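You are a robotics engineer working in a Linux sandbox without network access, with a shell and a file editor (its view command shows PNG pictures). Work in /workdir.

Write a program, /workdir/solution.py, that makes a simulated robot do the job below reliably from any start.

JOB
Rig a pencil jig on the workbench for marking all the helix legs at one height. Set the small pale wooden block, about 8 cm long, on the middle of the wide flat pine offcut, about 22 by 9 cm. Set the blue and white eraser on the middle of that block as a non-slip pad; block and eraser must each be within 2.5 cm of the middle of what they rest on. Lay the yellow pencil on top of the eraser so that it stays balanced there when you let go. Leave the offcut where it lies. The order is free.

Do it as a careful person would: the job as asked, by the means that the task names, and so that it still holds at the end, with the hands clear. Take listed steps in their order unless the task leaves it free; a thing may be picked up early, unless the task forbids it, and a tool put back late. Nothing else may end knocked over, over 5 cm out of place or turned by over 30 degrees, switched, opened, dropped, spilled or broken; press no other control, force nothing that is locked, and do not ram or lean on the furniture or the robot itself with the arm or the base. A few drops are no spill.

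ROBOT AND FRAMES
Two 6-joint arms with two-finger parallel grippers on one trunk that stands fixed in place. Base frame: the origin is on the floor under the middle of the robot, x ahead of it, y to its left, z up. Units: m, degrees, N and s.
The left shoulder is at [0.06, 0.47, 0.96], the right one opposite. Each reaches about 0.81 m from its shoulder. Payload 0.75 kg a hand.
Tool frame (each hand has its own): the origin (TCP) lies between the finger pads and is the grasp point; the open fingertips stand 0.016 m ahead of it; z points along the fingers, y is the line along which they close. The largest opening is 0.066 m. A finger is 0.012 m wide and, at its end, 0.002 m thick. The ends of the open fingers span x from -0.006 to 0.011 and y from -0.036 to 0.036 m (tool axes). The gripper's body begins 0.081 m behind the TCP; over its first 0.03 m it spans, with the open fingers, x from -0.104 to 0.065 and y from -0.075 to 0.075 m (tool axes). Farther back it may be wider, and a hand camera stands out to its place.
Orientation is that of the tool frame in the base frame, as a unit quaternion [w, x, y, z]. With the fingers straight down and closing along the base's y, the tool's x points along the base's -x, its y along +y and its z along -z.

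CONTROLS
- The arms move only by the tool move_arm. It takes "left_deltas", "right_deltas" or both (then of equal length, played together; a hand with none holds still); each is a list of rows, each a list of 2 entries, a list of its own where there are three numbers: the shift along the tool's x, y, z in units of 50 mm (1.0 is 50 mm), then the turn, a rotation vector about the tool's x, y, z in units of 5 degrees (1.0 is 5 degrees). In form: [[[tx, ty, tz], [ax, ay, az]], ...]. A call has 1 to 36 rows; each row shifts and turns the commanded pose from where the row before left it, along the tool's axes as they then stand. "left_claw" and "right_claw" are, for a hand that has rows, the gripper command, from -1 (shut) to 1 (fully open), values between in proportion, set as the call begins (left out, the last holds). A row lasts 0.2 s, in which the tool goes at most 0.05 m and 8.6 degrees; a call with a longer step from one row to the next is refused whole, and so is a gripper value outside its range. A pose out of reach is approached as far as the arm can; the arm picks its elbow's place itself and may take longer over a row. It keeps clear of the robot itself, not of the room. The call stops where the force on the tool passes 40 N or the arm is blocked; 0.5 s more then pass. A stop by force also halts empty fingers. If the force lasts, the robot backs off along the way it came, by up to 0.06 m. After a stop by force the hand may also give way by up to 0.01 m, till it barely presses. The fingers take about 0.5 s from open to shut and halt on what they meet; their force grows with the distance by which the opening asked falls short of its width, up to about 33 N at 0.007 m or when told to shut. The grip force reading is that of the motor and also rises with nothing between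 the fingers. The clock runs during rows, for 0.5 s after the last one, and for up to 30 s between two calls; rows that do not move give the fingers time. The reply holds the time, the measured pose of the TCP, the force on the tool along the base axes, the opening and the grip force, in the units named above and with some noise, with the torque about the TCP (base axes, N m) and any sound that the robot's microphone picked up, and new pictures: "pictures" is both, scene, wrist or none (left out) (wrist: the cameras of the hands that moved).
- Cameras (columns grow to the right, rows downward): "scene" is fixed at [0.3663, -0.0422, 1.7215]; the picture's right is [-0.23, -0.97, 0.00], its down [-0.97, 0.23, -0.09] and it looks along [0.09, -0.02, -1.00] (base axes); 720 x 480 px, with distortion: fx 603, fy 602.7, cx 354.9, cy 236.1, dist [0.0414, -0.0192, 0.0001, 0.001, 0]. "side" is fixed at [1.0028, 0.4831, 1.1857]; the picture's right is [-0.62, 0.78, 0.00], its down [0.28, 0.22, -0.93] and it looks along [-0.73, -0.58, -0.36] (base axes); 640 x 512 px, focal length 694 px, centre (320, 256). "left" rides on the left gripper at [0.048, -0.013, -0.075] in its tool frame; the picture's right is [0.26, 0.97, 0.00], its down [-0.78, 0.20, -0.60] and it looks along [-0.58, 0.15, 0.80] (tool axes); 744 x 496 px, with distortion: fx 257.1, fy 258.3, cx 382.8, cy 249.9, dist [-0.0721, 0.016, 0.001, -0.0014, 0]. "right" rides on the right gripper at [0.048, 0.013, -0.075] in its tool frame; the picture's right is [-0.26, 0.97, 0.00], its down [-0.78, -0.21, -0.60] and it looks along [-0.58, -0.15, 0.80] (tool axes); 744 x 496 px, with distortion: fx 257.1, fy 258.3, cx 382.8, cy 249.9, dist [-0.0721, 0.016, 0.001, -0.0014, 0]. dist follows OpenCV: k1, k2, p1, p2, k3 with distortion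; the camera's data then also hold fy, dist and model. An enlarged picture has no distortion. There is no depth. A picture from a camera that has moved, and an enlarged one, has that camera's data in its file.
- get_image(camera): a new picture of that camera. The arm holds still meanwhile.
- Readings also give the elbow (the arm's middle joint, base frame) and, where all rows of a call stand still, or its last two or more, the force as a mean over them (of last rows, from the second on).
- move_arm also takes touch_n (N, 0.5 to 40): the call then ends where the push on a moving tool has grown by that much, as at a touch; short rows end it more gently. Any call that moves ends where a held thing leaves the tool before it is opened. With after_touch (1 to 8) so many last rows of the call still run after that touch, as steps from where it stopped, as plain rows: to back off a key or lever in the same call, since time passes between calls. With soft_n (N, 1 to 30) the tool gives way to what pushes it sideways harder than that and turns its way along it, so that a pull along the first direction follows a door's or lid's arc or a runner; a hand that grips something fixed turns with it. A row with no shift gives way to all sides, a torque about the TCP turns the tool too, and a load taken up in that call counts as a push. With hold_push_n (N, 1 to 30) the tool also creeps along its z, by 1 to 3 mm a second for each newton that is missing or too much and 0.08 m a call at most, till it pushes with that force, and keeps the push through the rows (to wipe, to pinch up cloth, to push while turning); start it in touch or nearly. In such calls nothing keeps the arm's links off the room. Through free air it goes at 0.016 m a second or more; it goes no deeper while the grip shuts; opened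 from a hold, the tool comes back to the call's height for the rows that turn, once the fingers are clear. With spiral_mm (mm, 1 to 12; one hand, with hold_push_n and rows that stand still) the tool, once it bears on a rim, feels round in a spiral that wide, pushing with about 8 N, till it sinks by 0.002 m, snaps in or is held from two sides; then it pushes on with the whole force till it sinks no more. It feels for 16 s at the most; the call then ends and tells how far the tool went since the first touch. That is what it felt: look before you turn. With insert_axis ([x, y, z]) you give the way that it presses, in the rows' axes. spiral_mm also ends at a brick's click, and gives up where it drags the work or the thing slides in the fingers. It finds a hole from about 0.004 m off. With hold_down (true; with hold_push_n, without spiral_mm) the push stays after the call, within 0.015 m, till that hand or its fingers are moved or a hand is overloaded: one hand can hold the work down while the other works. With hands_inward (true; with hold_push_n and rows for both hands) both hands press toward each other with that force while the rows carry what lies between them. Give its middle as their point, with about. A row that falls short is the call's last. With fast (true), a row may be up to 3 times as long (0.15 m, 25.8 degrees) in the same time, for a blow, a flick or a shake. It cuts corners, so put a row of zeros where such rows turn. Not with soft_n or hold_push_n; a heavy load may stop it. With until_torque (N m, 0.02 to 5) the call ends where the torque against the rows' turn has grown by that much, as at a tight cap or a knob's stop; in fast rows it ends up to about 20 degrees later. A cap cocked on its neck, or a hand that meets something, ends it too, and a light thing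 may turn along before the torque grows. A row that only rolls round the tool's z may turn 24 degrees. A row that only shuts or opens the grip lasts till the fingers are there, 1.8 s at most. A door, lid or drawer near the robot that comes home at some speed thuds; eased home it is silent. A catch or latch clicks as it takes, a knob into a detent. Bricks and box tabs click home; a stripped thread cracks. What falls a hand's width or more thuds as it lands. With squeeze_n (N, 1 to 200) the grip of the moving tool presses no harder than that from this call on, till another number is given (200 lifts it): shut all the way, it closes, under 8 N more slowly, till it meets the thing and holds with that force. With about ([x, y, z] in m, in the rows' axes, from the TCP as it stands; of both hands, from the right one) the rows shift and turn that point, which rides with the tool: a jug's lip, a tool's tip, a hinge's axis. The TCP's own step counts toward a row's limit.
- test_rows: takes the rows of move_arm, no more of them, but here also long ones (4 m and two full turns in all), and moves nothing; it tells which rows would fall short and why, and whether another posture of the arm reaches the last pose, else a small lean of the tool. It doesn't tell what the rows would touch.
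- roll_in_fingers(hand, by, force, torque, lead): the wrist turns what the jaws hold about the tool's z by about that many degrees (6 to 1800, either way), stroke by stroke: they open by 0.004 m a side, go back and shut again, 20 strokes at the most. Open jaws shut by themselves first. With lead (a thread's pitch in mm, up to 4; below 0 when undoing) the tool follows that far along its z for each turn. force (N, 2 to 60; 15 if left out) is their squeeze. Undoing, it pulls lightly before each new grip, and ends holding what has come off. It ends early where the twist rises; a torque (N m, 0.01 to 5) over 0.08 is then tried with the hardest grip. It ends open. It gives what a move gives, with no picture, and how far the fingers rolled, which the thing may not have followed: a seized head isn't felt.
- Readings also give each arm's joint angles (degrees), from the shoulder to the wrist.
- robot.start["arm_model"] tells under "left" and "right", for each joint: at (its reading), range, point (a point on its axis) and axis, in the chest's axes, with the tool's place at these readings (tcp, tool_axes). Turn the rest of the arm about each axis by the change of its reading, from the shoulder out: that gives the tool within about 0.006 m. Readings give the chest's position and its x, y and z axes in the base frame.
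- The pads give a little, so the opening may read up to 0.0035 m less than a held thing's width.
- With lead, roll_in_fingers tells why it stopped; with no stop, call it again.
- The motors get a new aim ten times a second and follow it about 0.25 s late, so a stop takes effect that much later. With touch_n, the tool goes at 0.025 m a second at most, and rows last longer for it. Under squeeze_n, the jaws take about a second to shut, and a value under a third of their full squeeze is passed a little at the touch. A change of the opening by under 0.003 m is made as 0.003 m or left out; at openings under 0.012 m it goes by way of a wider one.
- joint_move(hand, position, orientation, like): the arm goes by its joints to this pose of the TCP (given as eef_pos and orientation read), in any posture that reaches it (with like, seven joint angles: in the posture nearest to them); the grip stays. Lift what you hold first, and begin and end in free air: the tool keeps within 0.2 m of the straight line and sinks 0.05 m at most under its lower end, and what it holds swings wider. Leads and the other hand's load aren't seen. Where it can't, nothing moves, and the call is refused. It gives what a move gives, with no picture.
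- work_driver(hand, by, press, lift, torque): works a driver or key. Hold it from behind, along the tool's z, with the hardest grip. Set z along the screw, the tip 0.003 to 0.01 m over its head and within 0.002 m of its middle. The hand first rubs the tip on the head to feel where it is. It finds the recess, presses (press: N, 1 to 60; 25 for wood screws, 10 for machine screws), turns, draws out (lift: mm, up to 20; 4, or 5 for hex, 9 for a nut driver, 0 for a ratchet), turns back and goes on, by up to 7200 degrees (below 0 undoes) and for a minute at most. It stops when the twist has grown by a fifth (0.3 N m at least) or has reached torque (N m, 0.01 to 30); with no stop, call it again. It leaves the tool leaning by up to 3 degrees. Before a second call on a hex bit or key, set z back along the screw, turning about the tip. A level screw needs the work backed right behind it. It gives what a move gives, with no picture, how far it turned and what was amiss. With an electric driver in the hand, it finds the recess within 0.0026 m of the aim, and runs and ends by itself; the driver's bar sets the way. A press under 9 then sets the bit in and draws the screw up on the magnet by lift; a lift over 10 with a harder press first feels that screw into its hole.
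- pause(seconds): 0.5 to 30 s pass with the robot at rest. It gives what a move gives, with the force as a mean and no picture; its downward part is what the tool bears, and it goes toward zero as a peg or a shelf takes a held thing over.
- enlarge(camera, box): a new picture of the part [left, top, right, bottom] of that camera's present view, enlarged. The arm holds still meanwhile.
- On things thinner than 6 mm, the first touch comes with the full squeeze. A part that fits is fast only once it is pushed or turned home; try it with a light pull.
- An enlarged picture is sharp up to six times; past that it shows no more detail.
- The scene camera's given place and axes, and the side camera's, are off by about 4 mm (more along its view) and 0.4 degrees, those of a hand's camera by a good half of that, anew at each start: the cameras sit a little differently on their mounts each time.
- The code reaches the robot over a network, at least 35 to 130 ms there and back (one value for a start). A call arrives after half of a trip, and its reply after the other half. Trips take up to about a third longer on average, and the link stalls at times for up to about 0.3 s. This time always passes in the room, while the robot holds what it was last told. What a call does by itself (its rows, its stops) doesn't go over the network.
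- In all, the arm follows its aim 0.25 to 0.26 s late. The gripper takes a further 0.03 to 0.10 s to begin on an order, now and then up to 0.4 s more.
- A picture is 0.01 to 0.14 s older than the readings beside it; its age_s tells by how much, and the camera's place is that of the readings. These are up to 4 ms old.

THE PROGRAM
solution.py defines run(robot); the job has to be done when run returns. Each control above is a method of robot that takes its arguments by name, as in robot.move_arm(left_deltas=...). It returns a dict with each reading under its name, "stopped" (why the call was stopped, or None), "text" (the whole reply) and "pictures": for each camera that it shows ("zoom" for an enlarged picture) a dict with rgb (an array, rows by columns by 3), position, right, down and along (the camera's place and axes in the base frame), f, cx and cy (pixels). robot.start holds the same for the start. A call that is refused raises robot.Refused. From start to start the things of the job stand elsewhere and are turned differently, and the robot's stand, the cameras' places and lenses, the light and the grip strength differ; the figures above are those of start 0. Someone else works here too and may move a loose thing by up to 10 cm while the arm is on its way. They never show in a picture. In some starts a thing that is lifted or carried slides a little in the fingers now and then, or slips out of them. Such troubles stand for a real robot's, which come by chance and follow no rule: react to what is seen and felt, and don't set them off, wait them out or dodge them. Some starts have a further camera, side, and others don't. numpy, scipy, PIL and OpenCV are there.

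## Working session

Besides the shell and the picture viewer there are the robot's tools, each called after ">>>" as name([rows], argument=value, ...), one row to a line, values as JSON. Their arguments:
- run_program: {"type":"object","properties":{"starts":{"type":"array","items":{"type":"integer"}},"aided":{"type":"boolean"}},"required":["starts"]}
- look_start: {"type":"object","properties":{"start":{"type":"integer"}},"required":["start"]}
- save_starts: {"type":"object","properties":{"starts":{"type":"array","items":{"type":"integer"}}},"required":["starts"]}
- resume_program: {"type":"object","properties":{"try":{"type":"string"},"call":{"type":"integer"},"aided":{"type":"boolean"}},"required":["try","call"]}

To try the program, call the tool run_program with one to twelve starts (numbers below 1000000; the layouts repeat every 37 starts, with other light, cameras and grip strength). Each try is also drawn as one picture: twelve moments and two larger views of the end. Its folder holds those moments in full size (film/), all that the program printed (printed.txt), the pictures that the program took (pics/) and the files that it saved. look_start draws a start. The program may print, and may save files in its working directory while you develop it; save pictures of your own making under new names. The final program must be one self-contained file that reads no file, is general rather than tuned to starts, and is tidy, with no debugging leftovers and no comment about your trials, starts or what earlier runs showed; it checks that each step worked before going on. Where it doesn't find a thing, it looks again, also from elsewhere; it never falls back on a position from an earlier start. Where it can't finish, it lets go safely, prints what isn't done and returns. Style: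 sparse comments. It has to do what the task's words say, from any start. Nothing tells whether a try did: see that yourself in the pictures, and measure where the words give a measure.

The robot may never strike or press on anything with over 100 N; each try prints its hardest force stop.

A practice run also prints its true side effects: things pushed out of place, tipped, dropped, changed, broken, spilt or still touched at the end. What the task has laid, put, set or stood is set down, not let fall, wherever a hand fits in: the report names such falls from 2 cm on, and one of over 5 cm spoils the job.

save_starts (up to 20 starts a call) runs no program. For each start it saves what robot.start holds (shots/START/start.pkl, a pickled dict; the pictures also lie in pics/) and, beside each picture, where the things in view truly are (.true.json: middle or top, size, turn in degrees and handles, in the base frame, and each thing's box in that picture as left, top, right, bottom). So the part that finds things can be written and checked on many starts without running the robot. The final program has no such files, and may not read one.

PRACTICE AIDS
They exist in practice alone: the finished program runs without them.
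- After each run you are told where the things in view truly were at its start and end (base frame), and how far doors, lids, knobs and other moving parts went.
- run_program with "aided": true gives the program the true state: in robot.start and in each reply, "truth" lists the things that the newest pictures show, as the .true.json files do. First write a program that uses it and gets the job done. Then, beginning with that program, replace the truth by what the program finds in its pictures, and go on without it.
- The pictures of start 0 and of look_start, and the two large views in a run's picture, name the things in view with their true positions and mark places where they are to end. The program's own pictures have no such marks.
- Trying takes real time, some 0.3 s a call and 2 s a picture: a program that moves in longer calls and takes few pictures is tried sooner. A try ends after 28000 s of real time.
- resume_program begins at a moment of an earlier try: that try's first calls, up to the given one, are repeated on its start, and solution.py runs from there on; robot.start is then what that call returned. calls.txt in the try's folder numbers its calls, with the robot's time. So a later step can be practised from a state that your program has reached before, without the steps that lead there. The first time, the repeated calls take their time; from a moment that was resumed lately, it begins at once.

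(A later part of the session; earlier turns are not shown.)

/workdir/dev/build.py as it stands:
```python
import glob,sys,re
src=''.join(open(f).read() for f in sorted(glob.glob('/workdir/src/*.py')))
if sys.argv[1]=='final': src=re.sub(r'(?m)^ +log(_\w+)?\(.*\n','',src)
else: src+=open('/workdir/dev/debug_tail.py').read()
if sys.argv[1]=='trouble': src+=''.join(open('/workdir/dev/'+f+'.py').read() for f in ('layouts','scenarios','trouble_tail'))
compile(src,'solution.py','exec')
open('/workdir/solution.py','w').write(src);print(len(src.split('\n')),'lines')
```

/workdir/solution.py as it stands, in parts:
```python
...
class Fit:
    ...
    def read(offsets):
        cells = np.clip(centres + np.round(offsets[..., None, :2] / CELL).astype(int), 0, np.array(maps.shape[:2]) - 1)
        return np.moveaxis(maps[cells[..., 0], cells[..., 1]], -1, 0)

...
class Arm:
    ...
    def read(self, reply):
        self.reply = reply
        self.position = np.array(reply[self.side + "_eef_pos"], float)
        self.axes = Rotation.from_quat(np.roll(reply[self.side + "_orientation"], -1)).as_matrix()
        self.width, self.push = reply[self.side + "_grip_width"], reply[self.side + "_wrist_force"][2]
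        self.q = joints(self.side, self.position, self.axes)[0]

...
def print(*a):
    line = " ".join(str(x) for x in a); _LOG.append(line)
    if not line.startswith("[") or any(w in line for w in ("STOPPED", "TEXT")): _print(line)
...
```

```bash
cd /workdir && cat src/00_head.py src/30_arm.py src/40_plan.py
```

```text
"""Rigs the pencil jig: block on the offcut, eraser on the block, yellow pencil on the eraser."""
from collections import namedtuple
from contextlib import suppress
from dataclasses import dataclass, replace

import cv2
import numpy as np
from scipy.spatial.transform import Rotation

BENCH_Z = 0.80
SIZES = {"offcut": (0.220, 0.089, 0.019), "block": (0.076, 0.038, 0.038),
         "eraser": (0.062, 0.022, 0.012), "pencil": (0.180, 0.008, 0.007)}
STEPS = (("block", "offcut"), ("eraser", "block"), ("pencil", "eraser"))
SIDES = ("left", "right")
UP = np.array([0.0, 0.0, 1.0])


class Retry(Exception):
    """A step didn't work out; the bench has to be looked over again."""

    def __init__(self, message, lost=None):
        super().__init__(message)
        self.lost = lost


def turn_z(degrees):
    c, s = np.cos(np.radians(degrees)), np.sin(np.radians(degrees))
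    return np.array([[c, -s, 0.0], [s, c, 0.0], [0.0, 0.0, 1.0]])


def wrap(degrees, period=360.0):
    return (degrees + period / 2) % period - period / 2


def bearing(vector):
    return np.degrees(np.arctan2(vector[1], vector[0]))


@dataclass
class Thing:
    name: str
    centre: np.ndarray
    yaw: float
    size: np.ndarray
    pitch: float = 0.0
    rests_on: str = "bench"

    @property
    def axes(self):
        c, s = np.cos(np.radians(self.pitch)), np.sin(np.radians(self.pitch))
        return turn_z(self.yaw) @ np.array([[c, 0.0, -s], [0.0, 1.0, 0.0], [s, 0.0, c]])

    @property
    def top(self):
        return self.centre[2] + self.size[2] / 2

    @property
    def foot(self):
        return self.centre[2] - self.size[2] / 2

    @property
    def on_its_side(self):
        return self.size[2] > SIZES[self.name][2]

    def rim(self):
        """Points along both long sides."""
        return self.world(np.array([(x, y, 0) for x in np.linspace(-0.5, 0.5, 13) for y in (-0.5, 0.5)]) * self.size)

    def local(self, points):
        return (points - self.centre) @ self.axes

    def world(self, points):
        return points @ self.axes.T + self.centre

    def distance(self, points, dims=3):
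        """Signed distance to the thing's box (dims=3) or its footprint (dims=2)."""
        d = (np.abs(self.local(points)) - self.size / 2)[..., :dims]
        return np.linalg.norm(np.maximum(d, 0), axis=-1) + np.minimum(d.max(axis=-1), 0)


# ---------------------------------------------------------------- arms

UPPER_ARM, FOREARM, HAND = 0.3059, 0.300, 0.1997
SHOULDERS = {"left": np.array([0.06, 0.47, 0.96]), "right": np.array([0.06, -0.47, 0.96])}
TOOL_IN_WRIST = np.array([[0.0, 0.0, 1.0], [0.0, 1.0, 0.0], [-1.0, 0.0, 0.0]])
OPEN, CREEP, MOST_REACH = 0.066, 0.002, 0.587
FRICTION_N = 7.5


def tool_axes(heading, tilt):
    """Fingers closing level, leaning from straight down by tilt toward heading."""
    h, t = np.broadcast_arrays(np.radians(heading), np.radians(tilt))
    x = np.stack([-np.cos(t) * np.cos(h), -np.cos(t) * np.sin(h), -np.sin(t)], -1)
    y = np.stack([-np.sin(h), np.cos(h), 0 * h], -1)
    return np.stack([x, y, np.cross(x, y)], -1)


def joints(side, position, axes):
    """Joint angles (degrees) for a tool pose, and the wrist's distance from the shoulder."""
    wrist = position - HAND * axes[..., 2] - SHOULDERS[side]
    reach = np.linalg.norm(wrist, axis=-1)
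    swing = np.arctan2(wrist[..., 1], wrist[..., 0])
    bend = np.arccos(np.clip((reach ** 2 - UPPER_ARM ** 2 - FOREARM ** 2) / (2 * UPPER_ARM * FOREARM), -1, 1))
    dip = -np.arcsin(wrist[..., 2] / reach) - np.arctan2(FOREARM * np.sin(bend), UPPER_ARM + FOREARM * np.cos(bend))
    forearm = tool_axes(np.degrees(swing), 90 - np.degrees(dip + bend)) @ TOOL_IN_WRIST.T
    m = np.swapaxes(forearm, -1, -2) @ axes @ TOOL_IN_WRIST.T
    roll = np.arctan2(m[..., 1, 0], -m[..., 2, 0])
    pitch = np.arccos(np.clip(m[..., 0, 0], -1, 1))
    spin = np.arctan2(m[..., 0, 1], m[..., 0, 2])
    return np.degrees(np.stack([swing, dip, bend, roll, pitch, spin], -1)), reach


def tool_pose(side, q):
    upper = Rotation.from_euler("ZY", q[:2], degrees=True).as_matrix()
    forearm = Rotation.from_euler("ZY", [q[0], q[1] + q[2]], degrees=True).as_matrix()
    axes = forearm @ Rotation.from_euler("XYX", q[3:], degrees=True).as_matrix() @ TOOL_IN_WRIST
    return SHOULDERS[side] + UPPER_ARM * upper[:, 0] + FOREARM * forearm[:, 0] + HAND * axes[:, 2], axes


def heading_of(axes):
    return np.degrees(np.arctan2(-axes[0, 1], axes[1, 1]))


class Arm:
    """Drives one arm so that its readings, not just its aim, arrive at a pose.

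    A joint's aim has to lead it by its sag, which is learnt on the way, plus or minus its friction.
    """

    def __init__(self, robot, side):
        self.robot, self.side = robot, side
        self.read(robot.start)
        self.aim = (self.position, self.axes)
        self.sag = np.array([0.0, -0.7, 0.0, 0.0, 0.0, 0.0])
        self.holding = None

    def read(self, reply):
        self.reply = reply
        self.position = np.array(reply[self.side + "_eef_pos"], float)
        self.axes = Rotation.from_quat(np.roll(reply[self.side + "_orientation"], -1)).as_matrix()
        self.width, self.push = reply[self.side + "_grip_width"], reply[self.side + "_wrist_force"][2]
        self.q = joints(self.side, self.position, self.axes)[0]

    def lag(self):
        return joints(self.side, *self.aim)[0] - self.q

    def friction(self):
        span = np.linalg.norm((self.position - SHOULDERS[self.side])[:2])
        return np.array([0.16, 0.3 + 1.5 * span, 0.4, 0.15, 0.17, 0.12])

    def send(self, poses, rest=1, **options):
        """Moves the aim through these poses; False if the arm was stopped."""
        aims = [self.aim]
        for position, axes in poses + [(poses or aims)[-1]] * rest:
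            shift, turn = position - aims[-1][0], Rotation.from_matrix(axes @ aims[-1][1].T).as_rotvec()
            count = int(max(np.linalg.norm(shift) / 0.048, np.degrees(np.linalg.norm(turn)) / 8.2)) + 1
            for _ in range(count):
                aims.append((aims[-1][0] + shift / count, Rotation.from_rotvec(turn / count).as_matrix() @ aims[-1][1]))
        for first in range(0, len(aims) - 1, 36):
            part = aims[first:first + 37]
            rows = [[(axes.T @ (to - position) / 0.05).tolist(),
                     (Rotation.from_matrix(axes.T @ turned).as_rotvec(degrees=True) / 5).tolist()]
                    for (position, axes), (to, turned) in zip(part, part[1:])]
            self.read(self.robot.move_arm(**{self.side + "_deltas": rows}, **options))
            self.aim = part[-1]
            if self.reply["stopped"]:
                self.aim = tool_pose(self.side, self.q + self.sag)
                return False
        return True

    def line(self, position, axes, step):
        """Joint angles along a way that keeps the wrist within reach and a held thing level."""
        start, end = heading_of(self.axes), heading_of(axes)
        lean = turn_z(-start) @ self.axes
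        change = Rotation.from_matrix(lean.T @ turn_z(-end) @ axes).as_rotvec()
        s = np.linspace(0, 1, 200)[:, None]
        frames = (Rotation.from_euler("z", start + s * (end - start), degrees=True)
                  * Rotation.from_matrix(lean) * Rotation.from_rotvec(s * change)).as_matrix()
        points = self.position + s * (position - self.position)
        fingers = frames[:, :2, 2]
        points[:, :2] += HAND * (fingers - fingers[0] - s * (fingers[-1] - fingers[0]))
        q = joints(self.side, points, frames)[0]
        effort = np.maximum(np.linalg.norm(np.diff(points, axis=0), axis=1) / step,
                            np.abs(np.diff(q, axis=0)).max(axis=1) / 6)
        effort = np.maximum(effort, (abs(end - start) + np.degrees(np.linalg.norm(change))) / 199 / 5)
        done = np.r_[0, np.cumsum(effort)]
        marks = np.linspace(0, done[-1], int(done[-1]) + 2)[1:]
        return q[np.minimum(np.searchsorted(done, marks), 199)]

    def course(self, position, axes, step):
        """Aims along the way to a pose."""
        before, lead, poses = self.q, self.lag(), []
        for q in self.line(position, axes, step):
            wanted = self.sag + np.sign(q - before) * self.friction()
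            lead = lead + (wanted - lead) * np.clip(np.abs(q - before) / 0.1, 0, 1)
            poses.append(tool_pose(self.side, q + lead))
            before = q
        return poses

    def within_reach(self, position, axes):
        inward = (SHOULDERS[self.side] - position + HAND * axes[:, 2]) * [1, 1, 0]
        excess = max(joints(self.side, position, axes)[1] - MOST_REACH, 0.0)
        return position + excess * inward / np.linalg.norm(inward)

    def go(self, position, axes, step=0.025, tolerance=0.012):
        position = self.within_reach(position, axes)
        target, reach = joints(self.side, position, axes)
        closing_in = step <= 0.01 and position[2] < self.position[2]
        for _ in range(4):
            free = self.send(self.course(position, axes, step))
            self.check_hold()
            log("  go", self.side, "err", ((self.position - position) * 1000).round(1), "reach %.3f" % reach, "lag", self.lag().round(2), "sag", self.sag.round(2), self.reply[self.side + "_wrist_force"], self.width)
            if closing_in and self.position[2] > position[2] + 0.014:
                raise Retry(f"the {self.side} hand met something on its way down")
            if free and reach > 0.38:
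                lag, friction = self.lag(), self.friction()
                self.sag = np.clip(self.sag + 0.6 * (target - self.q), lag - friction, lag + friction)
            if free and np.linalg.norm(position - self.position) < tolerance:
                return
            step = min(step, 0.01)
        raise Retry(f"the {self.side} arm doesn't get to its place")

    def grip(self, width, **options):
        self.send([], rest=5, **{self.side + "_claw": float(np.clip(2 * width / OPEN - 1, -1, 1))}, **options)

    def check_hold(self):
        if self.holding and self.width < 0.4 * min(SIZES[self.holding][1:]):
            name, self.holding = self.holding, None
            raise Retry(f"the {name} isn't in the fingers")

    def lower(self, position, axes):
        """Creeps down toward position. Gives the height at which something bore the hand up, if any."""
        heights = [self.position[2]]
        for pose in self.course(position, axes, CREEP):
            free = self.send([pose], rest=0)
            self.check_hold()
            heights.append(self.position[2])
            log("  lower", ((self.position - position) * 1000).round(1), self.lag().round(2), self.reply[self.side + "_wrist_force"])
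            travel, steps = heights[0] - heights[-1], 3 if self.push > FRICTION_N else 5
            stalled = len(heights) > steps and travel > 0.003 and heights[-1 - steps] - heights[-1] < 0.7 * CREEP
            if stalled or not free or (len(heights) - 1) * CREEP - travel > 0.014:
                return min(heights[max(-3, -len(heights))], heights[-1] + 0.001)
        return None

    def relieve(self):
        """Takes most of the push off what the hand bears on, without lifting it."""
        self.send([(self.aim[0] + np.clip((self.push - FRICTION_N) / 1400, 0, 3 * CREEP) * UP, self.aim[1])])

    def ease(self, height):
        """Takes the push off what the hand bears on, and goes on till the hand is at this height."""
        q, friction = self.q, self.friction()
        lead = np.clip(self.lag(), self.sag - friction / 2, self.sag + friction / 2)
        lead[1] = self.sag[1] - 0.3 * friction[1]
        for _ in range(20):
            self.send([tool_pose(self.side, q + lead)], rest=0)
            self.check_hold()
            log("  ease %.1f" % ((self.position[2] - height) * 1000), self.lag().round(2), self.reply[self.side + "_wrist_force"])
            if self.position[2] > height - 0.0004:
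                return
            lead[1] -= 0.13

# ---------------------------------------------------------------- planning

TILTS = np.arange(10.0, 53.0, 3.0)
HEADINGS = np.arange(-135.0, 136.0, 7.5)
HOVER = 0.04
SKEW = {"block": 25.0, "eraser": 30.0, "pencil": 35.0}
RELAY_COST, BLOCKED = 6.0, 50.0
FINGERTIP = np.array([0.011, 0.0, 0.016])
Grasp = namedtuple("Grasp", "side heading tilt depth opening")


def grasp_offset(heading, tilt, tip_height, name):
    """From the middle of a thing's underside to the TCP, with the fingertips tip_height above it."""
    h, t = np.broadcast_arrays(np.radians(heading), np.radians(tilt))
    rise = tip_height + 0.016 * np.cos(t) + 0.011 * np.sin(t)
    contact = min(SIZES[name][2] / 2, 0.012) + tip_height
    back = np.minimum((rise - contact) * np.tan(t), 0.016 * np.sin(t) - 0.0025 * np.cos(t))
    return np.stack([-back * np.cos(h), -back * np.sin(h), rise], -1)


def hand_points(opening):
    """Points on the outside of the fingers and the gripper's body, in the tool frame."""
    points = []
    for sign in (-1, 1):
        for back in (0.0, 0.012, 0.025, 0.04, 0.06, 0.08):
            for x in (-0.006 - 0.15 * back, 0.011 + 0.15 * back):
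                for thick in (0.0, 0.003 + 0.4 * back):
                    points.append((x, sign * (opening / 2 + thick), 0.016 - back))
    points += [(x, y, z) for x in (-0.104, -0.04, 0.0, 0.04) for y in np.linspace(-0.075, 0.075, 7) for z in (-0.081,)]
    points += [(x, y, z) for x in (0.04, 0.065) for y in np.linspace(-0.075, 0.075, 7) for z in (-0.081, -0.111)]
    return np.array(points)


def pose_cost(side, position, heading, tilt, opening, obstacles):
    """How awkward it is to have the hand there; infinite where it can't be done."""
    axes = tool_axes(heading, tilt)
    q, reach = joints(side, position + HOVER / 2 * UP, axes)
    roll, pitch, spin = np.abs(q[..., 3]), q[..., 4], np.abs(q[..., 5])
    cost = (np.maximum(reach - 0.54, 0) / 0.02) ** 2 + (np.maximum(30 - pitch, 0) / 12) ** 2
    cost += (roll / 60) ** 2 + (np.maximum(spin - 90, 0) / 40) ** 2
    cost[(reach > 0.585) | (reach < 0.25) | (roll > 85) | (pitch < 12) | (pitch > 115) | (spin > 150)] = np.inf
    usable = np.isfinite(cost)
    if obstacles and usable.any():
        shape = cost.shape
        points = (np.broadcast_to(position, shape + (3,))[usable][:, None]
                  + hand_points(opening) @ np.swapaxes(np.broadcast_to(axes, shape + (3, 3))[usable], 1, 2))
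        gap = np.min([thing.distance(points).min(axis=1) for thing in obstacles], axis=0)
        cost[usable] += np.where(gap < 0.001, np.inf, (np.maximum(0.012 - gap, 0) / 0.004) ** 2)
    return cost


def grips(name):
    """Ways to hold a thing: fingertip height over its underside, opening and cost."""
    return {"block": [(0.010, 0.066, 0.0), (0.017, 0.062, 0.7), (0.024, 0.060, 2.0)],
            "eraser": [(0.002, 0.056, 0.0), (0.002, 0.042, 1.0), (0.002, 0.034, 3.0)],
            "pencil": [(0.0005, 0.036, 0.0), (0.0005, 0.022, 1.5)]}[name]


def tilt_cost(tilt):
    return ((tilt - 22) / 16) ** 2 + (np.maximum(tilt - 43, 0) / 5) ** 2


def clearance(points, things):
    return min((thing.distance(points, 2).min() for thing in things), default=np.inf)


def sweep_cost(thing, skews, obstacles):
    """The fingers turn a thing that they take askew; it needs room for that."""
    cost = (skews / SKEW[thing.name] * 2.2) ** 2
    for i, skew in enumerate(skews):
        if skew and clearance(replace(thing, yaw=thing.yaw + skew).rim(), obstacles) < 0.003:
            cost[i] += 4
    return cost


class Planner:
    """Chooses arm, lean and heading for moving one thing onto its base, by way of the bench if need be.

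    With no base, the thing is only laid aside on the bench.
    """

    def __init__(self, things, name, base, room):
        self.name, self.things, self.room = name, things, room
        self.thing, self.base, self.aside = things[name], things[base or "offcut"], base is None
        self.others = [thing for key, thing in things.items() if key != name]
        self.around = [other for other in self.others if other.top > self.thing.foot + 0.002]
        self.relays = None

    def stack_cost(self, yaw):
        """How well the things still to come can be laid along a thing that lies at this yaw."""
        if self.name == "pencil":
            return np.zeros_like(yaw)
        heading, tilt = HEADINGS[:, None], TILTS[None]
        spot = self.base.centre * [1, 1, 0] + (BENCH_Z + 0.069) * UP + grasp_offset(heading, tilt, 0.0, "pencil")
        best = np.inf
        for side in SIDES:
            cost = (pose_cost(side, spot, heading, tilt, OPEN, []) + tilt_cost(tilt)).min(axis=1)
            if "pencil" in self.things:
                reach = np.linalg.norm((self.things["pencil"].centre - SHOULDERS[side])[:2])
                cost += RELAY_COST * (reach > 0.69)
            best = np.minimum(best, (cost + self.crossing_cost("pencil", HEADINGS - yaw[:, None])).min(axis=1))
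        return np.minimum(best, 30.0) * (1.0 if self.name == "eraser" else 0.6)

    @staticmethod
    def crossing_cost(name, angle):
        return {"block": 0.5, "eraser": 4.0, "pencil": 30.0}[name] * np.abs(np.sin(np.radians(angle))) ** 2.5

    def final_costs(self, side, tilts, tip_height):
        """Cost of setting the thing on its base, by heading and tilt."""
        heading, tilt = HEADINGS[:, None], tilts[None]
        spot = np.r_[self.base.centre[:2], self.base.top] + grasp_offset(heading, tilt, tip_height, self.name)
        others = [thing for thing in self.others if thing.top > self.base.top + 0.002 and not self.aside]
        return (pose_cost(side, spot, heading, tilt, OPEN, others)
                + (self.crossing_cost(self.name, HEADINGS - self.base.yaw) + self.stack_cost(HEADINGS))[:, None])

    def free_spots(self):
        """Bare places on the bench, as rows of x, y and heading, with a cost for being cramped."""
        x, y, heading = np.meshgrid(np.arange(0.43, 0.68, 0.02), np.arange(-0.3, 0.31, 0.02), HEADINGS[::2])
        spots = np.c_[x.ravel(), y.ravel(), heading.ravel()]
        length, width, _ = SIZES[self.name]
        outline = np.array([(u * length, v * width, 0) for u in np.linspace(-0.5, 0.5, 9) for v in (-0.5, 0.5)])
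        points = outline @ np.swapaxes(Rotation.from_euler("z", spots[:, 2:], degrees=True).as_matrix(), 1, 2)
        points += spots[:, None] * [1, 1, 0]
        far_ends = np.maximum(np.abs(outline[:, 0]) - 0.03, 0)
        gap = np.min([thing.distance(points, 2) for thing in self.others], axis=0) + 0.1 * far_ends
        gap = np.minimum(gap, self.room(points) - 0.008 + 0.4 * far_ends).min(axis=1)
        roomy = gap > 0.018
        return spots[roomy], (np.maximum(0.04 - gap[roomy], 0) / 0.012) ** 2

    def spot_costs(self, side, spots, tilts, tip_height):
        heading, tilt = spots[:, 2:], tilts[None]
        position = (spots * [1, 1, 0] + BENCH_Z * UP)[:, None] + grasp_offset(heading, tilt, tip_height, self.name)
        return pose_cost(side, position, heading, tilt, grips(self.name)[0][1], self.others)

    def relay_spots(self):
        """Free spots, each with the cost of bringing the thing from there to its base."""
        if self.relays is None:
            spots, cramped = self.free_spots()
            tip_height, tilts, onward = grips(self.name)[0][0], TILTS[::2], np.full(len(spots), np.inf)
            for side in SIDES:
                final = self.final_costs(side, tilts, tip_height).min(axis=0) + tilt_cost(tilts)
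                good = np.isfinite(final)
                for flip in (0, 180) if good.any() else ():
                    turned = np.c_[spots[:, :2], wrap(spots[:, 2] + flip)]
                    costs = self.spot_costs(side, turned, tilts[good], tip_height) + final[good]
                    onward = np.minimum(onward, costs.min(axis=1))
            self.relays = spots, np.minimum(onward, 100.0) + cramped + RELAY_COST
        return self.relays

    def destination(self, side, tilt, tip_height):
        """Where to go with the thing in hand: cost, middle of its underside, heading, and whether final."""
        tilts = np.array([tilt])
        final = self.final_costs(side, tilts, tip_height)[:, 0]
        on_base = np.r_[self.base.centre[:2], self.base.top]
        best = (np.inf if self.aside else final.min(), on_base, HEADINGS[final.argmin()], True)
        if best[0] > RELAY_COST:
            spots, onward = self.relay_spots()
            keep = onward <= min(best[0], onward.min(initial=np.inf) + 15)
            if not np.isfinite(self.spot_costs(side, spots[keep], tilts, tip_height)).any():
                keep = onward < best[0]
            costs = self.spot_costs(side, spots[keep], tilts, tip_height)[:, 0] + onward[keep]
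            if len(costs) and costs.min() < best[0]:
                x, y, heading = spots[keep][costs.argmin()]
                best = (costs.min(), np.array([x, y, BENCH_Z]), heading, False)
        return best

    def grasp(self, failed):
        """The best grasp, unlike those that have failed if there is a choice; None if there is none."""
        thing = self.thing
        skews = np.linspace(-1, 1, 11) * SKEW[self.name]
        turning = np.tile(sweep_cost(thing, skews, self.around), 2)[:, None]
        heading, tilt = wrap(thing.yaw + np.r_[skews, skews + 180])[:, None], TILTS[None]
        if self.name == "pencil":
            # Leaning fingers touch it with a corner only, which doesn't turn it.
            turning = turning * (1 + (tilt / 22) ** 3)
        options = []
        for side in SIDES:
            tried = sum((old.side == side) * (np.abs(old.tilt - tilt) < 5) for old in failed)
            for tip_height, opening, extra in grips(self.name):
                spot = np.r_[thing.centre[:2], thing.foot] + grasp_offset(heading, tilt, tip_height, self.name)
                costs = pose_cost(side, spot, heading, tilt, opening, self.around)
                costs += turning + tilt_cost(tilt) + extra + 0.3 * tried ** 3
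                costs[np.abs(heading[:, 0]) > 150] = np.inf
                options += [(costs[i, j], Grasp(side, heading[i, 0], TILTS[j], tip_height, opening))
                            for j, i in enumerate(costs.argmin(axis=0)) if np.isfinite(costs[i, j])]
        best, onward = (np.inf, None), {}
        for cost, grasp in sorted(options):
            key = (grasp.side, grasp.tilt)
            if cost < best[0] and key not in onward:
                onward[key] = self.destination(grasp.side, grasp.tilt, grasp.depth)[0]
                best = min(best, (cost + onward[key], grasp), key=lambda option: option[0])
        log("  cost", best[0])
        return best[1]

    def shift_cost(self, shift):
        """How poorly the thing would lie for being taken, once drawn along by this shift."""
        thing, moved = self.thing, replace(self.thing, centre=self.thing.centre + shift)
        least = min(clearance(thing.rim(), self.around), 0.003) - 0.002
        if min(clearance(thing.rim() + part * shift, self.around) for part in (0.25, 0.5, 1.0)) < least:
            return BLOCKED
        fingers = moved.world(np.array([[0, -1, 0], [0, 1, 0]]) * (thing.size[1] / 2 + 0.01))
        room = min(clearance(fingers, self.around), self.room(moved.rim()).min())
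        reach = min(np.linalg.norm((moved.centre - shoulder)[:2]) for shoulder in SHOULDERS.values())
        falls = thing.rests_on in self.things and self.things[thing.rests_on].distance(moved.centre, 2) > -0.005
        return ((max(0.025 - room, 0) / 0.008) ** 2 + (max(reach - 0.55, 0) / 0.05) ** 2
                + 8 * falls + np.linalg.norm(shift) / 0.03)

    def stroke(self, tip, shift, obstacles):
        """The best way to bring shut fingertips to a point and along a shift: its cost and the grasp."""
        heading, tilt = HEADINGS[:, None], TILTS[None]
        spot = np.r_[self.thing.centre[:2], self.thing.foot] + tip - tool_axes(heading, tilt) @ FINGERTIP
        shrunk = [replace(other, size=other.size - 0.008) for other in self.around]
        costs = tilt_cost(tilt) + np.array([pose_cost(side, spot, heading, tilt, 0.0, shrunk + obstacles)
                                            + pose_cost(side, spot + shift, heading, tilt, 0.0, []) for side in SIDES])
        side, i, j = np.unravel_index(costs.argmin(), costs.shape)
        return costs.min(), Grasp(SIDES[side], HEADINGS[i], TILTS[j], tip[2], 0.0)

    def nudge(self):
        """How shut fingers tip the thing flat, or else draw it into the open by its top: grasp, tip and shift."""
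        thing, options = self.thing, []
        for way in (thing.axes[:, 1], -thing.axes[:, 1]) if thing.on_its_side else ():
            tip, shift = 0.012 * UP - 0.022 * way, 0.052 * way + 0.014 * UP
            cost, grasp = self.stroke(tip, shift, [thing])
            if self.room(thing.centre + tip) > 0.012 and clearance(thing.centre + tip, self.around) > 0.01:
                options.append((cost + self.shift_cost(0.045 * way), grasp, tip, shift))
        if min([option[0] for option in options], default=np.inf) >= BLOCKED:
            shifts = [length * turn_z(thing.yaw + turn)[:, 0] for turn in range(0, 360, 30) for length in (0.03, 0.06)]
            tip, shift = thing.size[2] * UP, min(shifts, key=self.shift_cost)
            options = [(*self.stroke(tip, shift, []), tip, shift - 0.01 * UP)]
        cost, *best = min(options, key=lambda option: option[0])
        if not np.isfinite(cost):
            raise Retry(f"there is no way to get at the {self.name}")
        return best
```

```bash
cd /workdir && sed -n 100,160p runs/022_start143/log.txt | cut -c1-220; cat runs/022_start143/printed.txt
```

```text
[49 66] SURVEY offcut [ 0.482 -0.043  0.81 ] 74 on bench [-7, 5, 1] | block [ 0.483 -0.044  0.838] 102 on offcut [-7, 5, 0] | eraser [ 0.502 -0.186  0.806] 361 on bench [-8, 4, 0] | pencil [0.499 0.297 0.804] 148 on benc
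[49 66]   cost 9.223531228077078
[49 66] PLAN eraser right heading 13 skew 12 tilt 31 0.042 -> [ 0.4831 -0.0441  0.857 ] 97.5 True cross -4
[51 74]   go right err [0.5 0.9 6.6] reach 0.431 lag [ 0.11  0.38 -0.31 -0.43  0.04  0.32] sag [-0.07 -1.03  0.01 -0.09  0.1  -0.04] [-12.1, -10.8, 1.3] 0.0424
[52 74] LOOK eraser rot [-0.7 -0.   1.3] t [ 8.9 -8.5 -4.2] off 0.70 blo 0.47 pen nan era 0.61 
[53 78]   go right err [-0.3 -0.8  1.2] reach 0.434 lag [-0.29  0.6  -0.29 -0.1  -0.5   0.02] sag [-0.05 -0.61  0.06 -0.28  0.16  0.2 ] [-13.0, -7.4, 2.8] 0.0424
[54 78] LOOK eraser rot [-0.5 -0.   1.1] t [10.1 -8.8 -3.9] off 0.67 blo 0.66 pen nan era 0.59 
[55 80]   go right err [ 0.8 -0.4  1.1] reach 0.431 lag [-0.07  0.78  0.35 -0.67 -0.09  0.85] sag [-0.13 -0.48  0.09 -0.08 -0.33  0.02] [2.6, 3.6, 6.5] 0.0424
[56 80] LOOK eraser rot [-0.4 -0.   1.1] t [10.5 -8.9 -3.4] off 0.61 blo 0.73 pen nan era 0.58 
[57 82]   go right err [-0.2 -0.5 -0.1] reach 0.430 lag [ 0.2   0.82  0.33 -0.78 -0.24  0.57] sag [ 0.01 -0.31  0.01 -0.52 -0.08  0.73] [-4.7, -5.6, 6.8] 0.0422
[58 82] LOOK eraser rot [-0.5  0.   1. ] t [10.7 -9.  -3.1] off 0.62 blo 0.76 pen nan era 0.58 
[59 83]   lower [-0.3 -0.4 26.9] [ 0.22  0.99  0.34 -1.   -0.39  0.91] [-2.7, -2.2, 8.1]
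[60 84]   lower [ 0.1 -0.4 26.4] [ 0.24  1.12  0.47 -1.26 -0.62  1.08] [-1.6, -2.7, 9.0]
[61 85]   lower [ 0.7 -0.1 25.5] [ 0.21  1.19  0.51 -0.92 -0.59  0.75] [-2.6, -4.0, 10.8]
[62 86]   lower [ 0.8 -0.2 24.8] [ 0.23  1.35  0.54 -1.17 -0.74  1.  ] [-6.6, -5.1, 11.6]
[63 86]   lower [ 1.7  0.1 22.7] [ 0.3   1.3   0.49 -0.88 -0.33  0.6 ] [-0.9, -2.6, 11.9]
[64 87]   lower [ 1.8 -0.2 21.7] [ 0.34  1.44  0.48 -1.09 -0.42  0.82] [-3.7, -4.4, 12.5]
[65 88]   lower [ 2.4  0.3 20.5] [ 0.31  1.44  0.61 -1.01 -0.48  0.73] [-0.3, -2.5, 12.7]
[66 89]   lower [ 2.8 -0.1 18.5] [ 0.37  1.43  0.63 -1.03 -0.48  0.66] [-2.5, -3.4, 12.5]
[67 90]   lower [ 2.8 -0.5 17.7] [ 0.4   1.6   0.59 -1.19 -0.6   0.73] [-7.9, -6.9, 15.2]
[68 90]   lower [ 3.1 -0.1 17.6] [ 0.35  1.83  0.55 -0.92 -0.62  0.57] [-4.4, -2.6, 19.4]
[69 91]   lower [ 3.6  0.3 17.2] [ 0.35  1.97  0.63 -1.12 -0.7   1.  ] [-8.1, -4.8, 20.7]
[69 91]   contact 1.7
[70 92]   ease -2.4 [ 0.   -0.64  0.24 -0.22 -0.26  0.12] [-4.7, -3.6, -2.0]
[71 93]   ease -1.8 [ 0.02 -0.68  0.13 -0.06 -0.08 -0.03] [-1.2, -0.8, -0.1]
[72 94]   ease -1.7 [ 0.03 -0.82  0.18 -0.13 -0.1   0.05] [3.9, 2.8, -2.3]
[73 94]   ease -1.8 [ 0.01 -0.94  0.15 -0.07 -0.09 -0.04] [1.1, 1.6, -5.1]
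[74 95]   ease -1.8 [ 0.08 -1.05  0.22 -0.98 -0.18  0.84] [-2.6, -1.2, -6.0]
[75 96]   ease -1.6 [ 0.05 -1.19  0.29 -1.05 -0.24  0.89] [6.8, 5.7, -4.4]
[76 97]   ease -1.5 [ 0.09 -1.3   0.27 -1.18 -0.15  0.91] [3.3, 4.5, -5.9]
[77 98]   ease -1.4 [ 0.07 -1.42  0.27 -1.18 -0.17  0.9 ] [3.8, 3.3, -6.4]
[78 98]   ease -0.9 [ 0.08 -1.52  0.18 -0.12 -0.01 -0.04] [8.3, 5.5, -5.8]
[79 99]   ease -0.7 [ 0.09 -1.64  0.26 -0.51 -0.14  0.34] [8.3, 4.3, -8.6]
[80 100]   ease -0.8 [ 0.1  -1.73  0.22 -0.77 -0.19  0.58] [6.8, 4.1, -8.8]
[81 101]   ease 0.7 [ 0.07 -1.69  0.28 -1.22 -0.35  0.88] [10.1, 7.6, -7.2]
[82 103]   grip 0.021 [4.2 2.  5. ]
[83 106]   go right err [-0.7  0.8 -3.3] reach 0.446 lag [ 0.1  -1.66 -0.56 -0.66  0.37  0.42] sag [ 0.04 -0.27 -0.03 -0.63 -0.08  0.56] [-1.9, -0.5, -10.9] 0.021
[84 110]   go right err [ 1.3 -2.8 -1. ] reach 0.557 lag [ 0.33  0.49 -0.52 -0.09  0.11  0.09] sag [ 0.01 -0.57 -0.16 -0.74  0.2   0.54] [-22.0, -15.8, -3.2] 0.021
[85 110] LOOK block rot [ 0.8 -0.5  2.4] t [ 8.1 -0.5  0.5] off 0.74 blo 0.51 pen 0.56 held [  1.2   2.1 -20.4] [0.062 0.022 0.012]
[86 112]   go right err [-0.7  0.1 -1.6] reach 0.559 lag [-0.14  0.33 -0.17  0.41 -0.51 -0.27] sag [ 0.17 -0.59 -0.14 -0.24  0.05  0.21] [-20.7, -15.2, -0.8] 0.021
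[87 112] LOOK block rot [ 0.9 -0.4  2.4] t [ 8.6 -0.4  0.5] off 0.72 blo 0.45 pen 0.58 held [  0.6   2.5 -22.2] [0.062 0.022 0.012]
[88 114]   go right err [ 0.4 -0.2  1.5] reach 0.557 lag [-0.07  0.4   0.87  0.44 -0.94 -0.68] sag [ 0.02 -0.75  0.09  0.26 -0.34 -0.15] [0.3, 0.1, 4.9] 0.021
[89 115]   lower [ 0.9  0.1 36. ] [-0.07  0.29  1.02  0.48 -0.89 -0.37] [4.9, 4.9, 4.8]
[90 116]   lower [ 1.3  0.2 34.3] [-0.03  0.26  1.07  0.4  -0.86 -0.23] [4.5, 3.1, 6.7]
[91 117]   lower [ 0.9  0.4 33.2] [-0.01  0.49  0.74  0.16 -0.61 -0.05] [6.1, 4.4, 7.4]
[92 118]   lower [ 1.3  0.8 33.2] [-0.01  0.57  0.93  0.19 -0.71 -0.35] [6.6, 4.1, 8.6]
[93 118]   lower [ 1.7  1.2 33.1] [ 0.04  0.57  1.23  0.06 -0.95 -0.32] [-0.2, 0.2, 9.4]
[93 118]   contact 8.2
[94 119]   ease -1.2 [ 0.06 -1.08  0.5  -0.   -0.48 -0.19] [2.8, 1.9, -0.6]
[95 120]   ease -1.1 [ 0.06 -1.19  0.48 -0.   -0.49 -0.18] [3.8, 2.8, -1.1]
[96 121]   ease -0.9 [ 0.11 -1.25  0.37 -0.1  -0.46  0.25] [11.8, 7.9, -0.2]
[97 121]   ease -0.9 [ 0.12 -1.37  0.34 -0.1  -0.45  0.27] [7.7, 6.1, -1.3]
[98 122]   ease -0.6 [ 0.12 -1.5   0.4  -0.09 -0.51  0.24] [-9.4, -4.9, -4.5]
[99 123]   ease 0.0 [ 0.14 -1.67  0.55 -0.2  -0.42  0.38] [15.6, 10.1, -1.1]
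[99 123]   release [3.  1.8 9.5]
[100 123]   true before release eraser [0.493, -0.047, 0.864] [0.062, 0.022, 0.012]
[102 127]   go right err [ 0.5  0.9 -3.4] reach 0.568 lag [ 0.22 -1.83 -1.04 -0.34  0.82  0.38] sag [ 0.06 -0.78  0.47  0.29 -0.77 -0.56] [-2.4, -1.9, -9.1] 0.038
[102 127] PLACED eraser err [-2.1  3.1 -1.5] yaw 1.5
[103 128]   go right err [-1.1 -0.8  1.1] reach 0.573 lag [ 0.18 -1.43 -1.65 -0.24  1.    0.41] sag [ 0.06 -0.69 -0.64 -0.19  0.65  0.26] [1.2, 1.2, -8.3] 0.038
[104 134]   go right err [ 0.8 -1.5  9.3] reach 0.337 lag [ 0.82 -0.89  0.24 -1.25  0.01  1.33] sag [ 0.04 -0.41 -1.25 -0.13  0.83  0.29] [12.1, -1.3, 1.3] 0.038
[105 134]   try pencil False bench 0.64
The jig is rigged.
```

View /workdir/runs/022_start143/film.png

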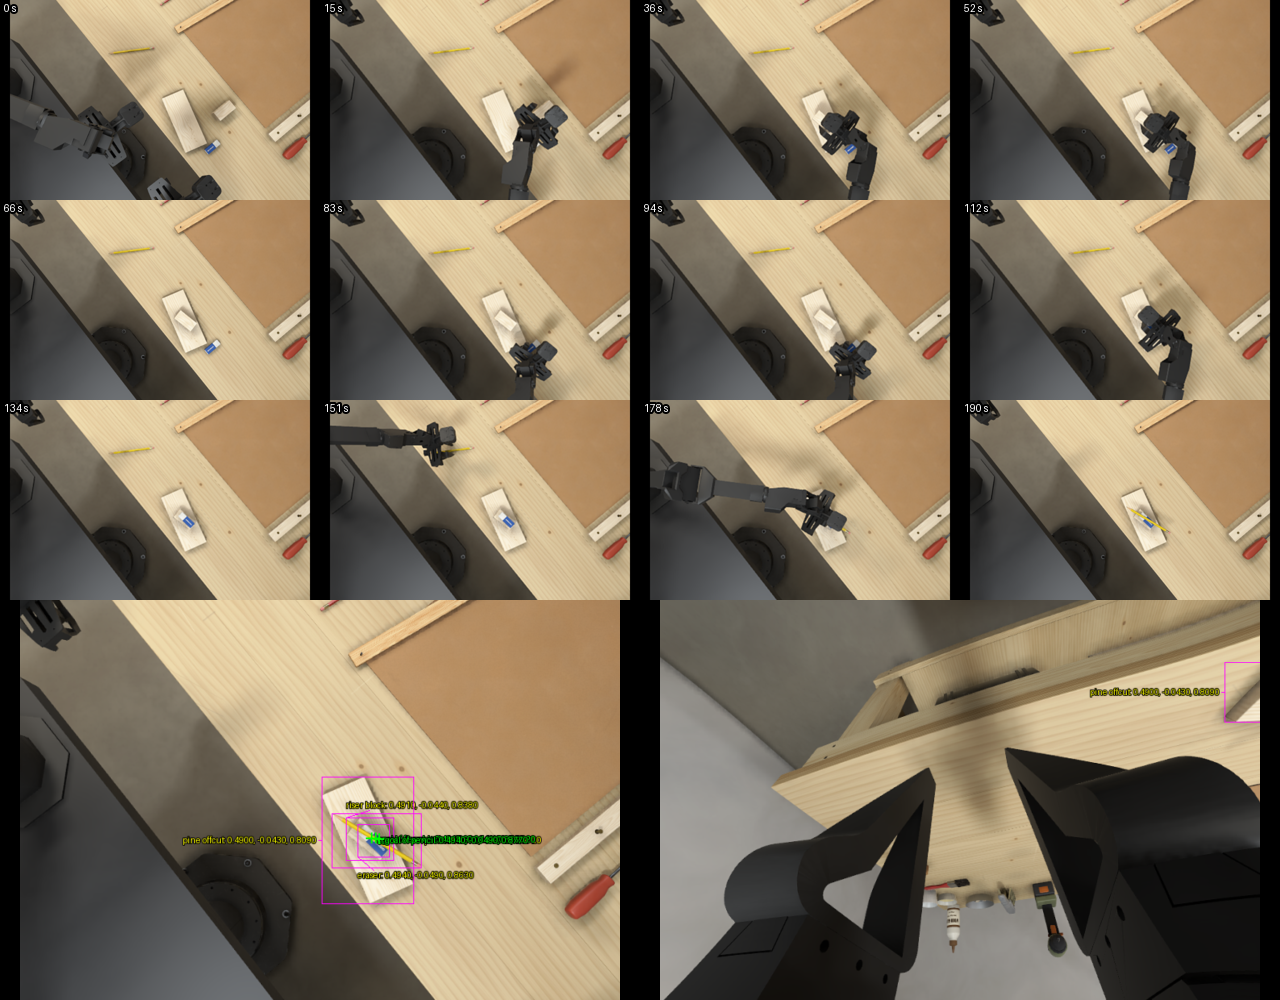

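```bash
cd /workdir && python dev/build.py final && grep -n "log\|truth\|open(\|pickle" solution.py; wc -l solution.py; awk 'length>120' solution.py | wc -l; grep -n "#" solution.py; python -c "import ast;ast.parse(open('solution.py').read());print('ok')"; cp solution.py dev/final_023.py
```

```text
1302 lines
119:        self.colour = np.log(np.dstack([rgb.mean(axis=2), rgb[..., 2] / rgb[..., 1], rgb[..., 0] / rgb[..., 1]]))
1301 solution.py
0
81:# ---------------------------------------------------------------- fitting outlines to pictures
389:# ---------------------------------------------------------------- finding the things
582:# ---------------------------------------------------------------- arms
760:# ---------------------------------------------------------------- planning
933:            # Leaning fingers touch it with a corner only, which doesn't turn it.
994:# ---------------------------------------------------------------- the job
1122:        # What shows again where a close look didn't find it lies lower than it seems, or is something else.
ok
```

>>> run_program(starts=[147,148,149,150,151,152,153,154,155,156,157,158], aided=false)

```text
start 147: the program ran to its end; ended at 275 s after 212 calls; force stops 0; side effects: none; picture: runs/023_start147/film.png
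truly, at the start (base frame, m): riser block middle [0.598, 0.036, 0.819], turned 0.0 degrees; pine offcut middle [0.538, 0.17, 0.809], turned 174.0 degrees; eraser middle [0.594, -0.164, 0.806], turned 0.0 degrees; pencil middle [0.447, 0.332, 0.803], turned 67.0 degrees
truly, at the end (base frame, m): riser block middle [0.536, 0.168, 0.838], turned 20.0 degrees; pine offcut middle [0.538, 0.17, 0.809], turned 174.0 degrees; eraser middle [0.54, 0.165, 0.863], turned -165.0 degrees; pencil middle [0.543, 0.164, 0.872], turned 16.0 degrees
truly, parts that move: first batten screw turns from 0 (shut) to 1800 (open) degrees: -0 at the start, -0 to -0 on the way, -0 at the end
The jig is rigged.

start 148: the program ran to its end; ended at 189 s after 151 calls; force stops 0; side effects: none; picture: runs/023_start148/film.png
truly, at the start (base frame, m): riser block middle [0.606, -0.089, 0.819], turned 0.0 degrees; pine offcut middle [0.52, 0.04, 0.809], turned 0.0 degrees; eraser middle [0.558, -0.21, 0.806], turned 0.0 degrees; pencil middle [0.48, 0.195, 0.803], turned -130.0 degrees
truly, at the end (base frame, m): riser block middle [0.519, 0.037, 0.838], turned 17.0 degrees; pine offcut middle [0.52, 0.04, 0.809], turned 0.0 degrees; eraser middle [0.519, 0.038, 0.863], turned 22.0 degrees; pencil middle [0.512, 0.035, 0.872], turned -174.0 degrees; tape measure middle [0.74, 0.57, 0.833], turned 70.0 degrees
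truly, parts that move: first batten screw turns from 0 (shut) to 1800 (open) degrees: -0 at the start, -0 to -0 on the way, -0 at the end; second batten screw turns from 0 (shut) to 1800 (open) degrees: 1440 at the start, 1440 to 1440 on the way, 1440 at the end; third batten screw turns from 0 (shut) to 1800 (open) degrees: 1440 at the start, 1440 to 1440 on the way, 1440 at the end
The jig is rigged.

start 149: the program ran to its end; ended at 259 s after 205 calls; force stops 0; side effects: none; picture: runs/023_start149/film.png
truly, at the start (base frame, m): riser block middle [0.637, -0.212, 0.819], turned 0.0 degrees; pine offcut middle [0.586, -0.05, 0.809], turned -2.0 degrees; eraser middle [0.468, -0.215, 0.806], turned 0.0 degrees; pencil middle [0.542, 0.143, 0.803], turned 146.0 degrees
truly, at the end (base frame, m): riser block middle [0.59, -0.041, 0.838], turned 38.0 degrees; pine offcut middle [0.586, -0.05, 0.809], turned -2.0 degrees; eraser middle [0.581, -0.042, 0.863], turned 38.0 degrees; pencil middle [0.581, -0.039, 0.872], turned 35.0 degrees
truly, parts that move: first batten screw turns from 0 (shut) to 1800 (open) degrees: -0 at the start, -0 to -0 on the way, -0 at the end
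Trouble: the eraser isn't where it should be.
The jig is rigged.

start 150: the program ran to its end; ended at 262 s after 220 calls; force stops 0; side effects: none; picture: runs/023_start150/film.png
truly, at the start (base frame, m): riser block middle [0.504, -0.068, 0.819], turned 0.0 degrees; pine offcut middle [0.522, 0.103, 0.809], turned 40.0 degrees; eraser middle [0.598, -0.257, 0.806], turned 0.0 degrees; pencil middle [0.471, 0.292, 0.803], turned -158.0 degrees
truly, at the end (base frame, m): riser block middle [0.529, 0.106, 0.838], turned 13.0 degrees; pine offcut middle [0.522, 0.103, 0.809], turned 40.0 degrees; eraser middle [0.538, 0.104, 0.863], turned -177.0 degrees; pencil middle [0.536, 0.104, 0.872], turned -177.0 degrees
truly, parts that move: third screw shank slides from 0 (shut) to 14 (open) mm: 11.2 at the start, 11.2 to 11.2 on the way, 11.2 at the end; first batten screw turns from 0 (shut) to 1800 (open) degrees: -0 at the start, -0 to -0 on the way, -0 at the end; second screw shank slides from 0 (shut) to 14 (open) mm: 11.2 at the start, 11.2 to 11.2 on the way, 11.2 at the end
The jig is rigged.

start 151: the program ran to its end; ended at 193 s after 153 calls; force stops 0; side effects: none; picture: runs/023_start151/film.png
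truly, at the start (base frame, m): riser block middle [0.652, -0.134, 0.819], turned 0.0 degrees; pine offcut middle [0.492, 0.03, 0.809], turned 3.0 degrees; eraser middle [0.476, -0.057, 0.806], turned 0.0 degrees; pencil middle [0.472, 0.193, 0.803], turned 111.0 degrees; first batten screw middle [0.73, -0.3, 0.817], turned to -0.0 degrees (shut 0.0, open 1800.0)
truly, at the end (base frame, m): riser block middle [0.497, 0.032, 0.838], turned 80.0 degrees; pine offcut middle [0.492, 0.03, 0.809], turned 3.0 degrees; eraser middle [0.498, 0.032, 0.863], turned 76.0 degrees; pencil middle [0.501, 0.034, 0.872], turned 88.0 degrees
truly, parts that move: first batten screw turns from 0 (shut) to 1800 (open) degrees: -0 at the start, -0 to -0 on the way, -0 at the end; second batten screw turns from 0 (shut) to 1800 (open) degrees: 1440 at the start, 1440 to 1440 on the way, 1440 at the end; second screw shank slides from 0 (shut) to 14 (open) mm: 11.2 at the start, 11.2 to 11.2 on the way, 11.2 at the end
The jig is rigged.

start 152: the program ran to its end; ended at 195 s after 151 calls; force stops 0; side effects: none; picture: runs/023_start152/film.png
truly, at the start (base frame, m): riser block middle [0.497, -0.006, 0.819], turned 0.0 degrees; pine offcut middle [0.527, 0.151, 0.809], turned -9.0 degrees; eraser middle [0.443, 0.042, 0.806], turned 0.0 degrees; pencil middle [0.548, 0.317, 0.803], turned 149.0 degrees
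truly, at the end (base frame, m): riser block middle [0.532, 0.14, 0.838], turned -18.0 degrees; pine offcut middle [0.527, 0.151, 0.809], turned -9.0 degrees; eraser middle [0.538, 0.134, 0.863], turned -20.0 degrees; pencil middle [0.537, 0.133, 0.872], turned 153.0 degrees
truly, parts that move: second batten screw turns from 0 (shut) to 1800 (open) degrees: 1440 at the start, 1440 to 1440 on the way, 1440 at the end
Trouble: the eraser isn't where it should be.
The jig is rigged.

start 153: the program ran to its end; ended at 253 s after 215 calls; force stops 0; side effects: none; picture: runs/023_start153/film.png
truly, at the start (base frame, m): riser block middle [0.48, -0.013, 0.819], turned 0.0 degrees; pine offcut middle [0.554, 0.188, 0.809], turned -96.0 degrees; eraser middle [0.566, -0.217, 0.806], turned 0.0 degrees; pencil middle [0.448, 0.237, 0.803], turned -79.0 degrees
truly, at the end (base frame, m): riser block middle [0.556, 0.184, 0.838], turned -44.0 degrees; pine offcut middle [0.554, 0.188, 0.809], turned -96.0 degrees; eraser middle [0.558, 0.179, 0.863], turned 141.0 degrees; pencil middle [0.558, 0.179, 0.872], turned -38.0 degrees
truly, parts that move: second batten screw turns from 0 (shut) to 1800 (open) degrees: 1440 at the start, 1440 to 1440 on the way, 1440 at the end; third batten screw turns from 0 (shut) to 1800 (open) degrees: 1440 at the start, 1440 to 1440 on the way, 1440 at the end
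The jig is rigged.

start 154: the program ran to its end; ended at 254 s after 209 calls; force stops 0; side effects: none; picture: runs/023_start154/film.png
truly, at the start (base frame, m): riser block middle [0.499, 0.108, 0.819], turned 0.0 degrees; pine offcut middle [0.518, 0.217, 0.809], turned 3.0 degrees; eraser middle [0.503, -0.139, 0.806], turned 0.0 degrees; pencil middle [0.474, 0.334, 0.803], turned 0.0 degrees
truly, at the end (base frame, m): riser block middle [0.522, 0.21, 0.838], turned -17.0 degrees; pine offcut middle [0.518, 0.217, 0.809], turned 3.0 degrees; eraser middle [0.522, 0.205, 0.863], turned 158.0 degrees; pencil middle [0.523, 0.202, 0.872], turned -24.0 degrees
truly, parts that move: first batten screw turns from 0 (shut) to 1800 (open) degrees: -0 at the start, -0 to -0 on the way, -0 at the end
Trouble: the eraser isn't where it should be.
The jig is rigged.

start 155: the program ran to its end; ended at 285 s after 216 calls; force stops 0; side effects: none; picture: runs/023_start155/film.png
truly, at the start (base frame, m): riser block middle [0.522, -0.01, 0.819], turned 0.0 degrees; pine offcut middle [0.519, 0.155, 0.809], turned 11.0 degrees; eraser middle [0.488, -0.079, 0.806], turned 0.0 degrees; pencil middle [0.558, 0.368, 0.803], turned 2.0 degrees; sanding block middle [0.74, -0.72, 0.815], turned 10.0 degrees
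truly, at the end (base frame, m): riser block middle [0.521, 0.153, 0.838], turned 15.0 degrees; pine offcut middle [0.519, 0.155, 0.809], turned 11.0 degrees; eraser middle [0.521, 0.151, 0.863], turned -173.0 degrees; pencil middle [0.512, 0.147, 0.872], turned 9.0 degrees
Trouble: the eraser isn't where it should be.
The jig is rigged.

start 156: the program ran to its end; ended at 185 s after 142 calls; force stops 0; side effects: none; picture: runs/023_start156/film.png
truly, at the start (base frame, m): riser block middle [0.501, -0.096, 0.819], turned 0.0 degrees; pine offcut middle [0.549, 0.029, 0.809], turned 171.0 degrees; eraser middle [0.651, -0.101, 0.806], turned 0.0 degrees; pencil middle [0.488, 0.264, 0.803], turned 77.0 degrees
truly, at the end (base frame, m): riser block middle [0.555, 0.034, 0.838], turned 49.0 degrees; pine offcut middle [0.549, 0.029, 0.809], turned 171.0 degrees; eraser middle [0.558, 0.037, 0.863], turned 24.0 degrees; pencil middle [0.551, 0.035, 0.872], turned -179.0 degrees
truly, parts that move: first batten screw turns from 0 (shut) to 1800 (open) degrees: -0 at the start, -0 to -0 on the way, -0 at the end; second batten screw turns from 0 (shut) to 1800 (open) degrees: 1440 at the start, 1440 to 1440 on the way, 1440 at the end; second screw shank slides from 0 (shut) to 14 (open) mm: 11.2 at the start, 11.2 to 11.2 on the way, 11.2 at the end
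The jig is rigged.

start 157: the program ran to its end; ended at 253 s after 217 calls; force stops 0; side effects: none; picture: runs/023_start157/film.png
truly, at the start (base frame, m): riser block middle [0.624, 0.036, 0.819], turned 0.0 degrees; pine offcut middle [0.547, 0.169, 0.809], turned 15.0 degrees; eraser middle [0.612, -0.07, 0.806], turned 0.0 degrees; pencil middle [0.552, 0.282, 0.803], turned -170.0 degrees
truly, at the end (base frame, m): riser block middle [0.551, 0.166, 0.838], turned 10.0 degrees; pine offcut middle [0.547, 0.169, 0.809], turned 15.0 degrees; eraser middle [0.551, 0.163, 0.863], turned 177.0 degrees; pencil middle [0.543, 0.159, 0.872], turned 178.0 degrees
truly, parts that move: first batten screw turns from 0 (shut) to 1800 (open) degrees: -0 at the start, -0 to -0 on the way, -0 at the end; second batten screw turns from 0 (shut) to 1800 (open) degrees: 1440 at the start, 1440 to 1440 on the way, 1440 at the end; second screw shank slides from 0 (shut) to 14 (open) mm: 11.2 at the start, 11.2 to 11.2 on the way, 11.2 at the end; third screw shank slides from 0 (shut) to 14 (open) mm: 11.2 at the start, 11.2 to 11.2 on the way, 11.2 at the end
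The jig is rigged.

start 158: the program ran to its end; ended at 184 s after 142 calls; force stops 0; side effects: none; picture: runs/023_start158/film.png
truly, at the start (base frame, m): riser block middle [0.564, 0.024, 0.819], turned 0.0 degrees; pine offcut middle [0.531, 0.112, 0.809], turned -177.0 degrees; eraser middle [0.5, -0.038, 0.806], turned 0.0 degrees; pencil middle [0.528, 0.304, 0.803], turned 159.0 degrees; first batten screw middle [0.73, -0.2, 0.817], turned to -0.0 degrees (shut 0.0, open 1800.0)
truly, at the end (base frame, m): riser block middle [0.533, 0.111, 0.838], turned -20.0 degrees; pine offcut middle [0.531, 0.112, 0.809], turned -177.0 degrees; eraser middle [0.535, 0.11, 0.863], turned -26.0 degrees; pencil middle [0.536, 0.111, 0.872], turned 148.0 degrees
truly, parts that move: first batten screw turns from 0 (shut) to 1800 (open) degrees: -0 at the start, -0 to -0 on the way, -0 at the end; second batten screw turns from 0 (shut) to 1800 (open) degrees: 1440 at the start, 1440 to 1440 on the way, 1440 at the end
The jig is rigged.
```

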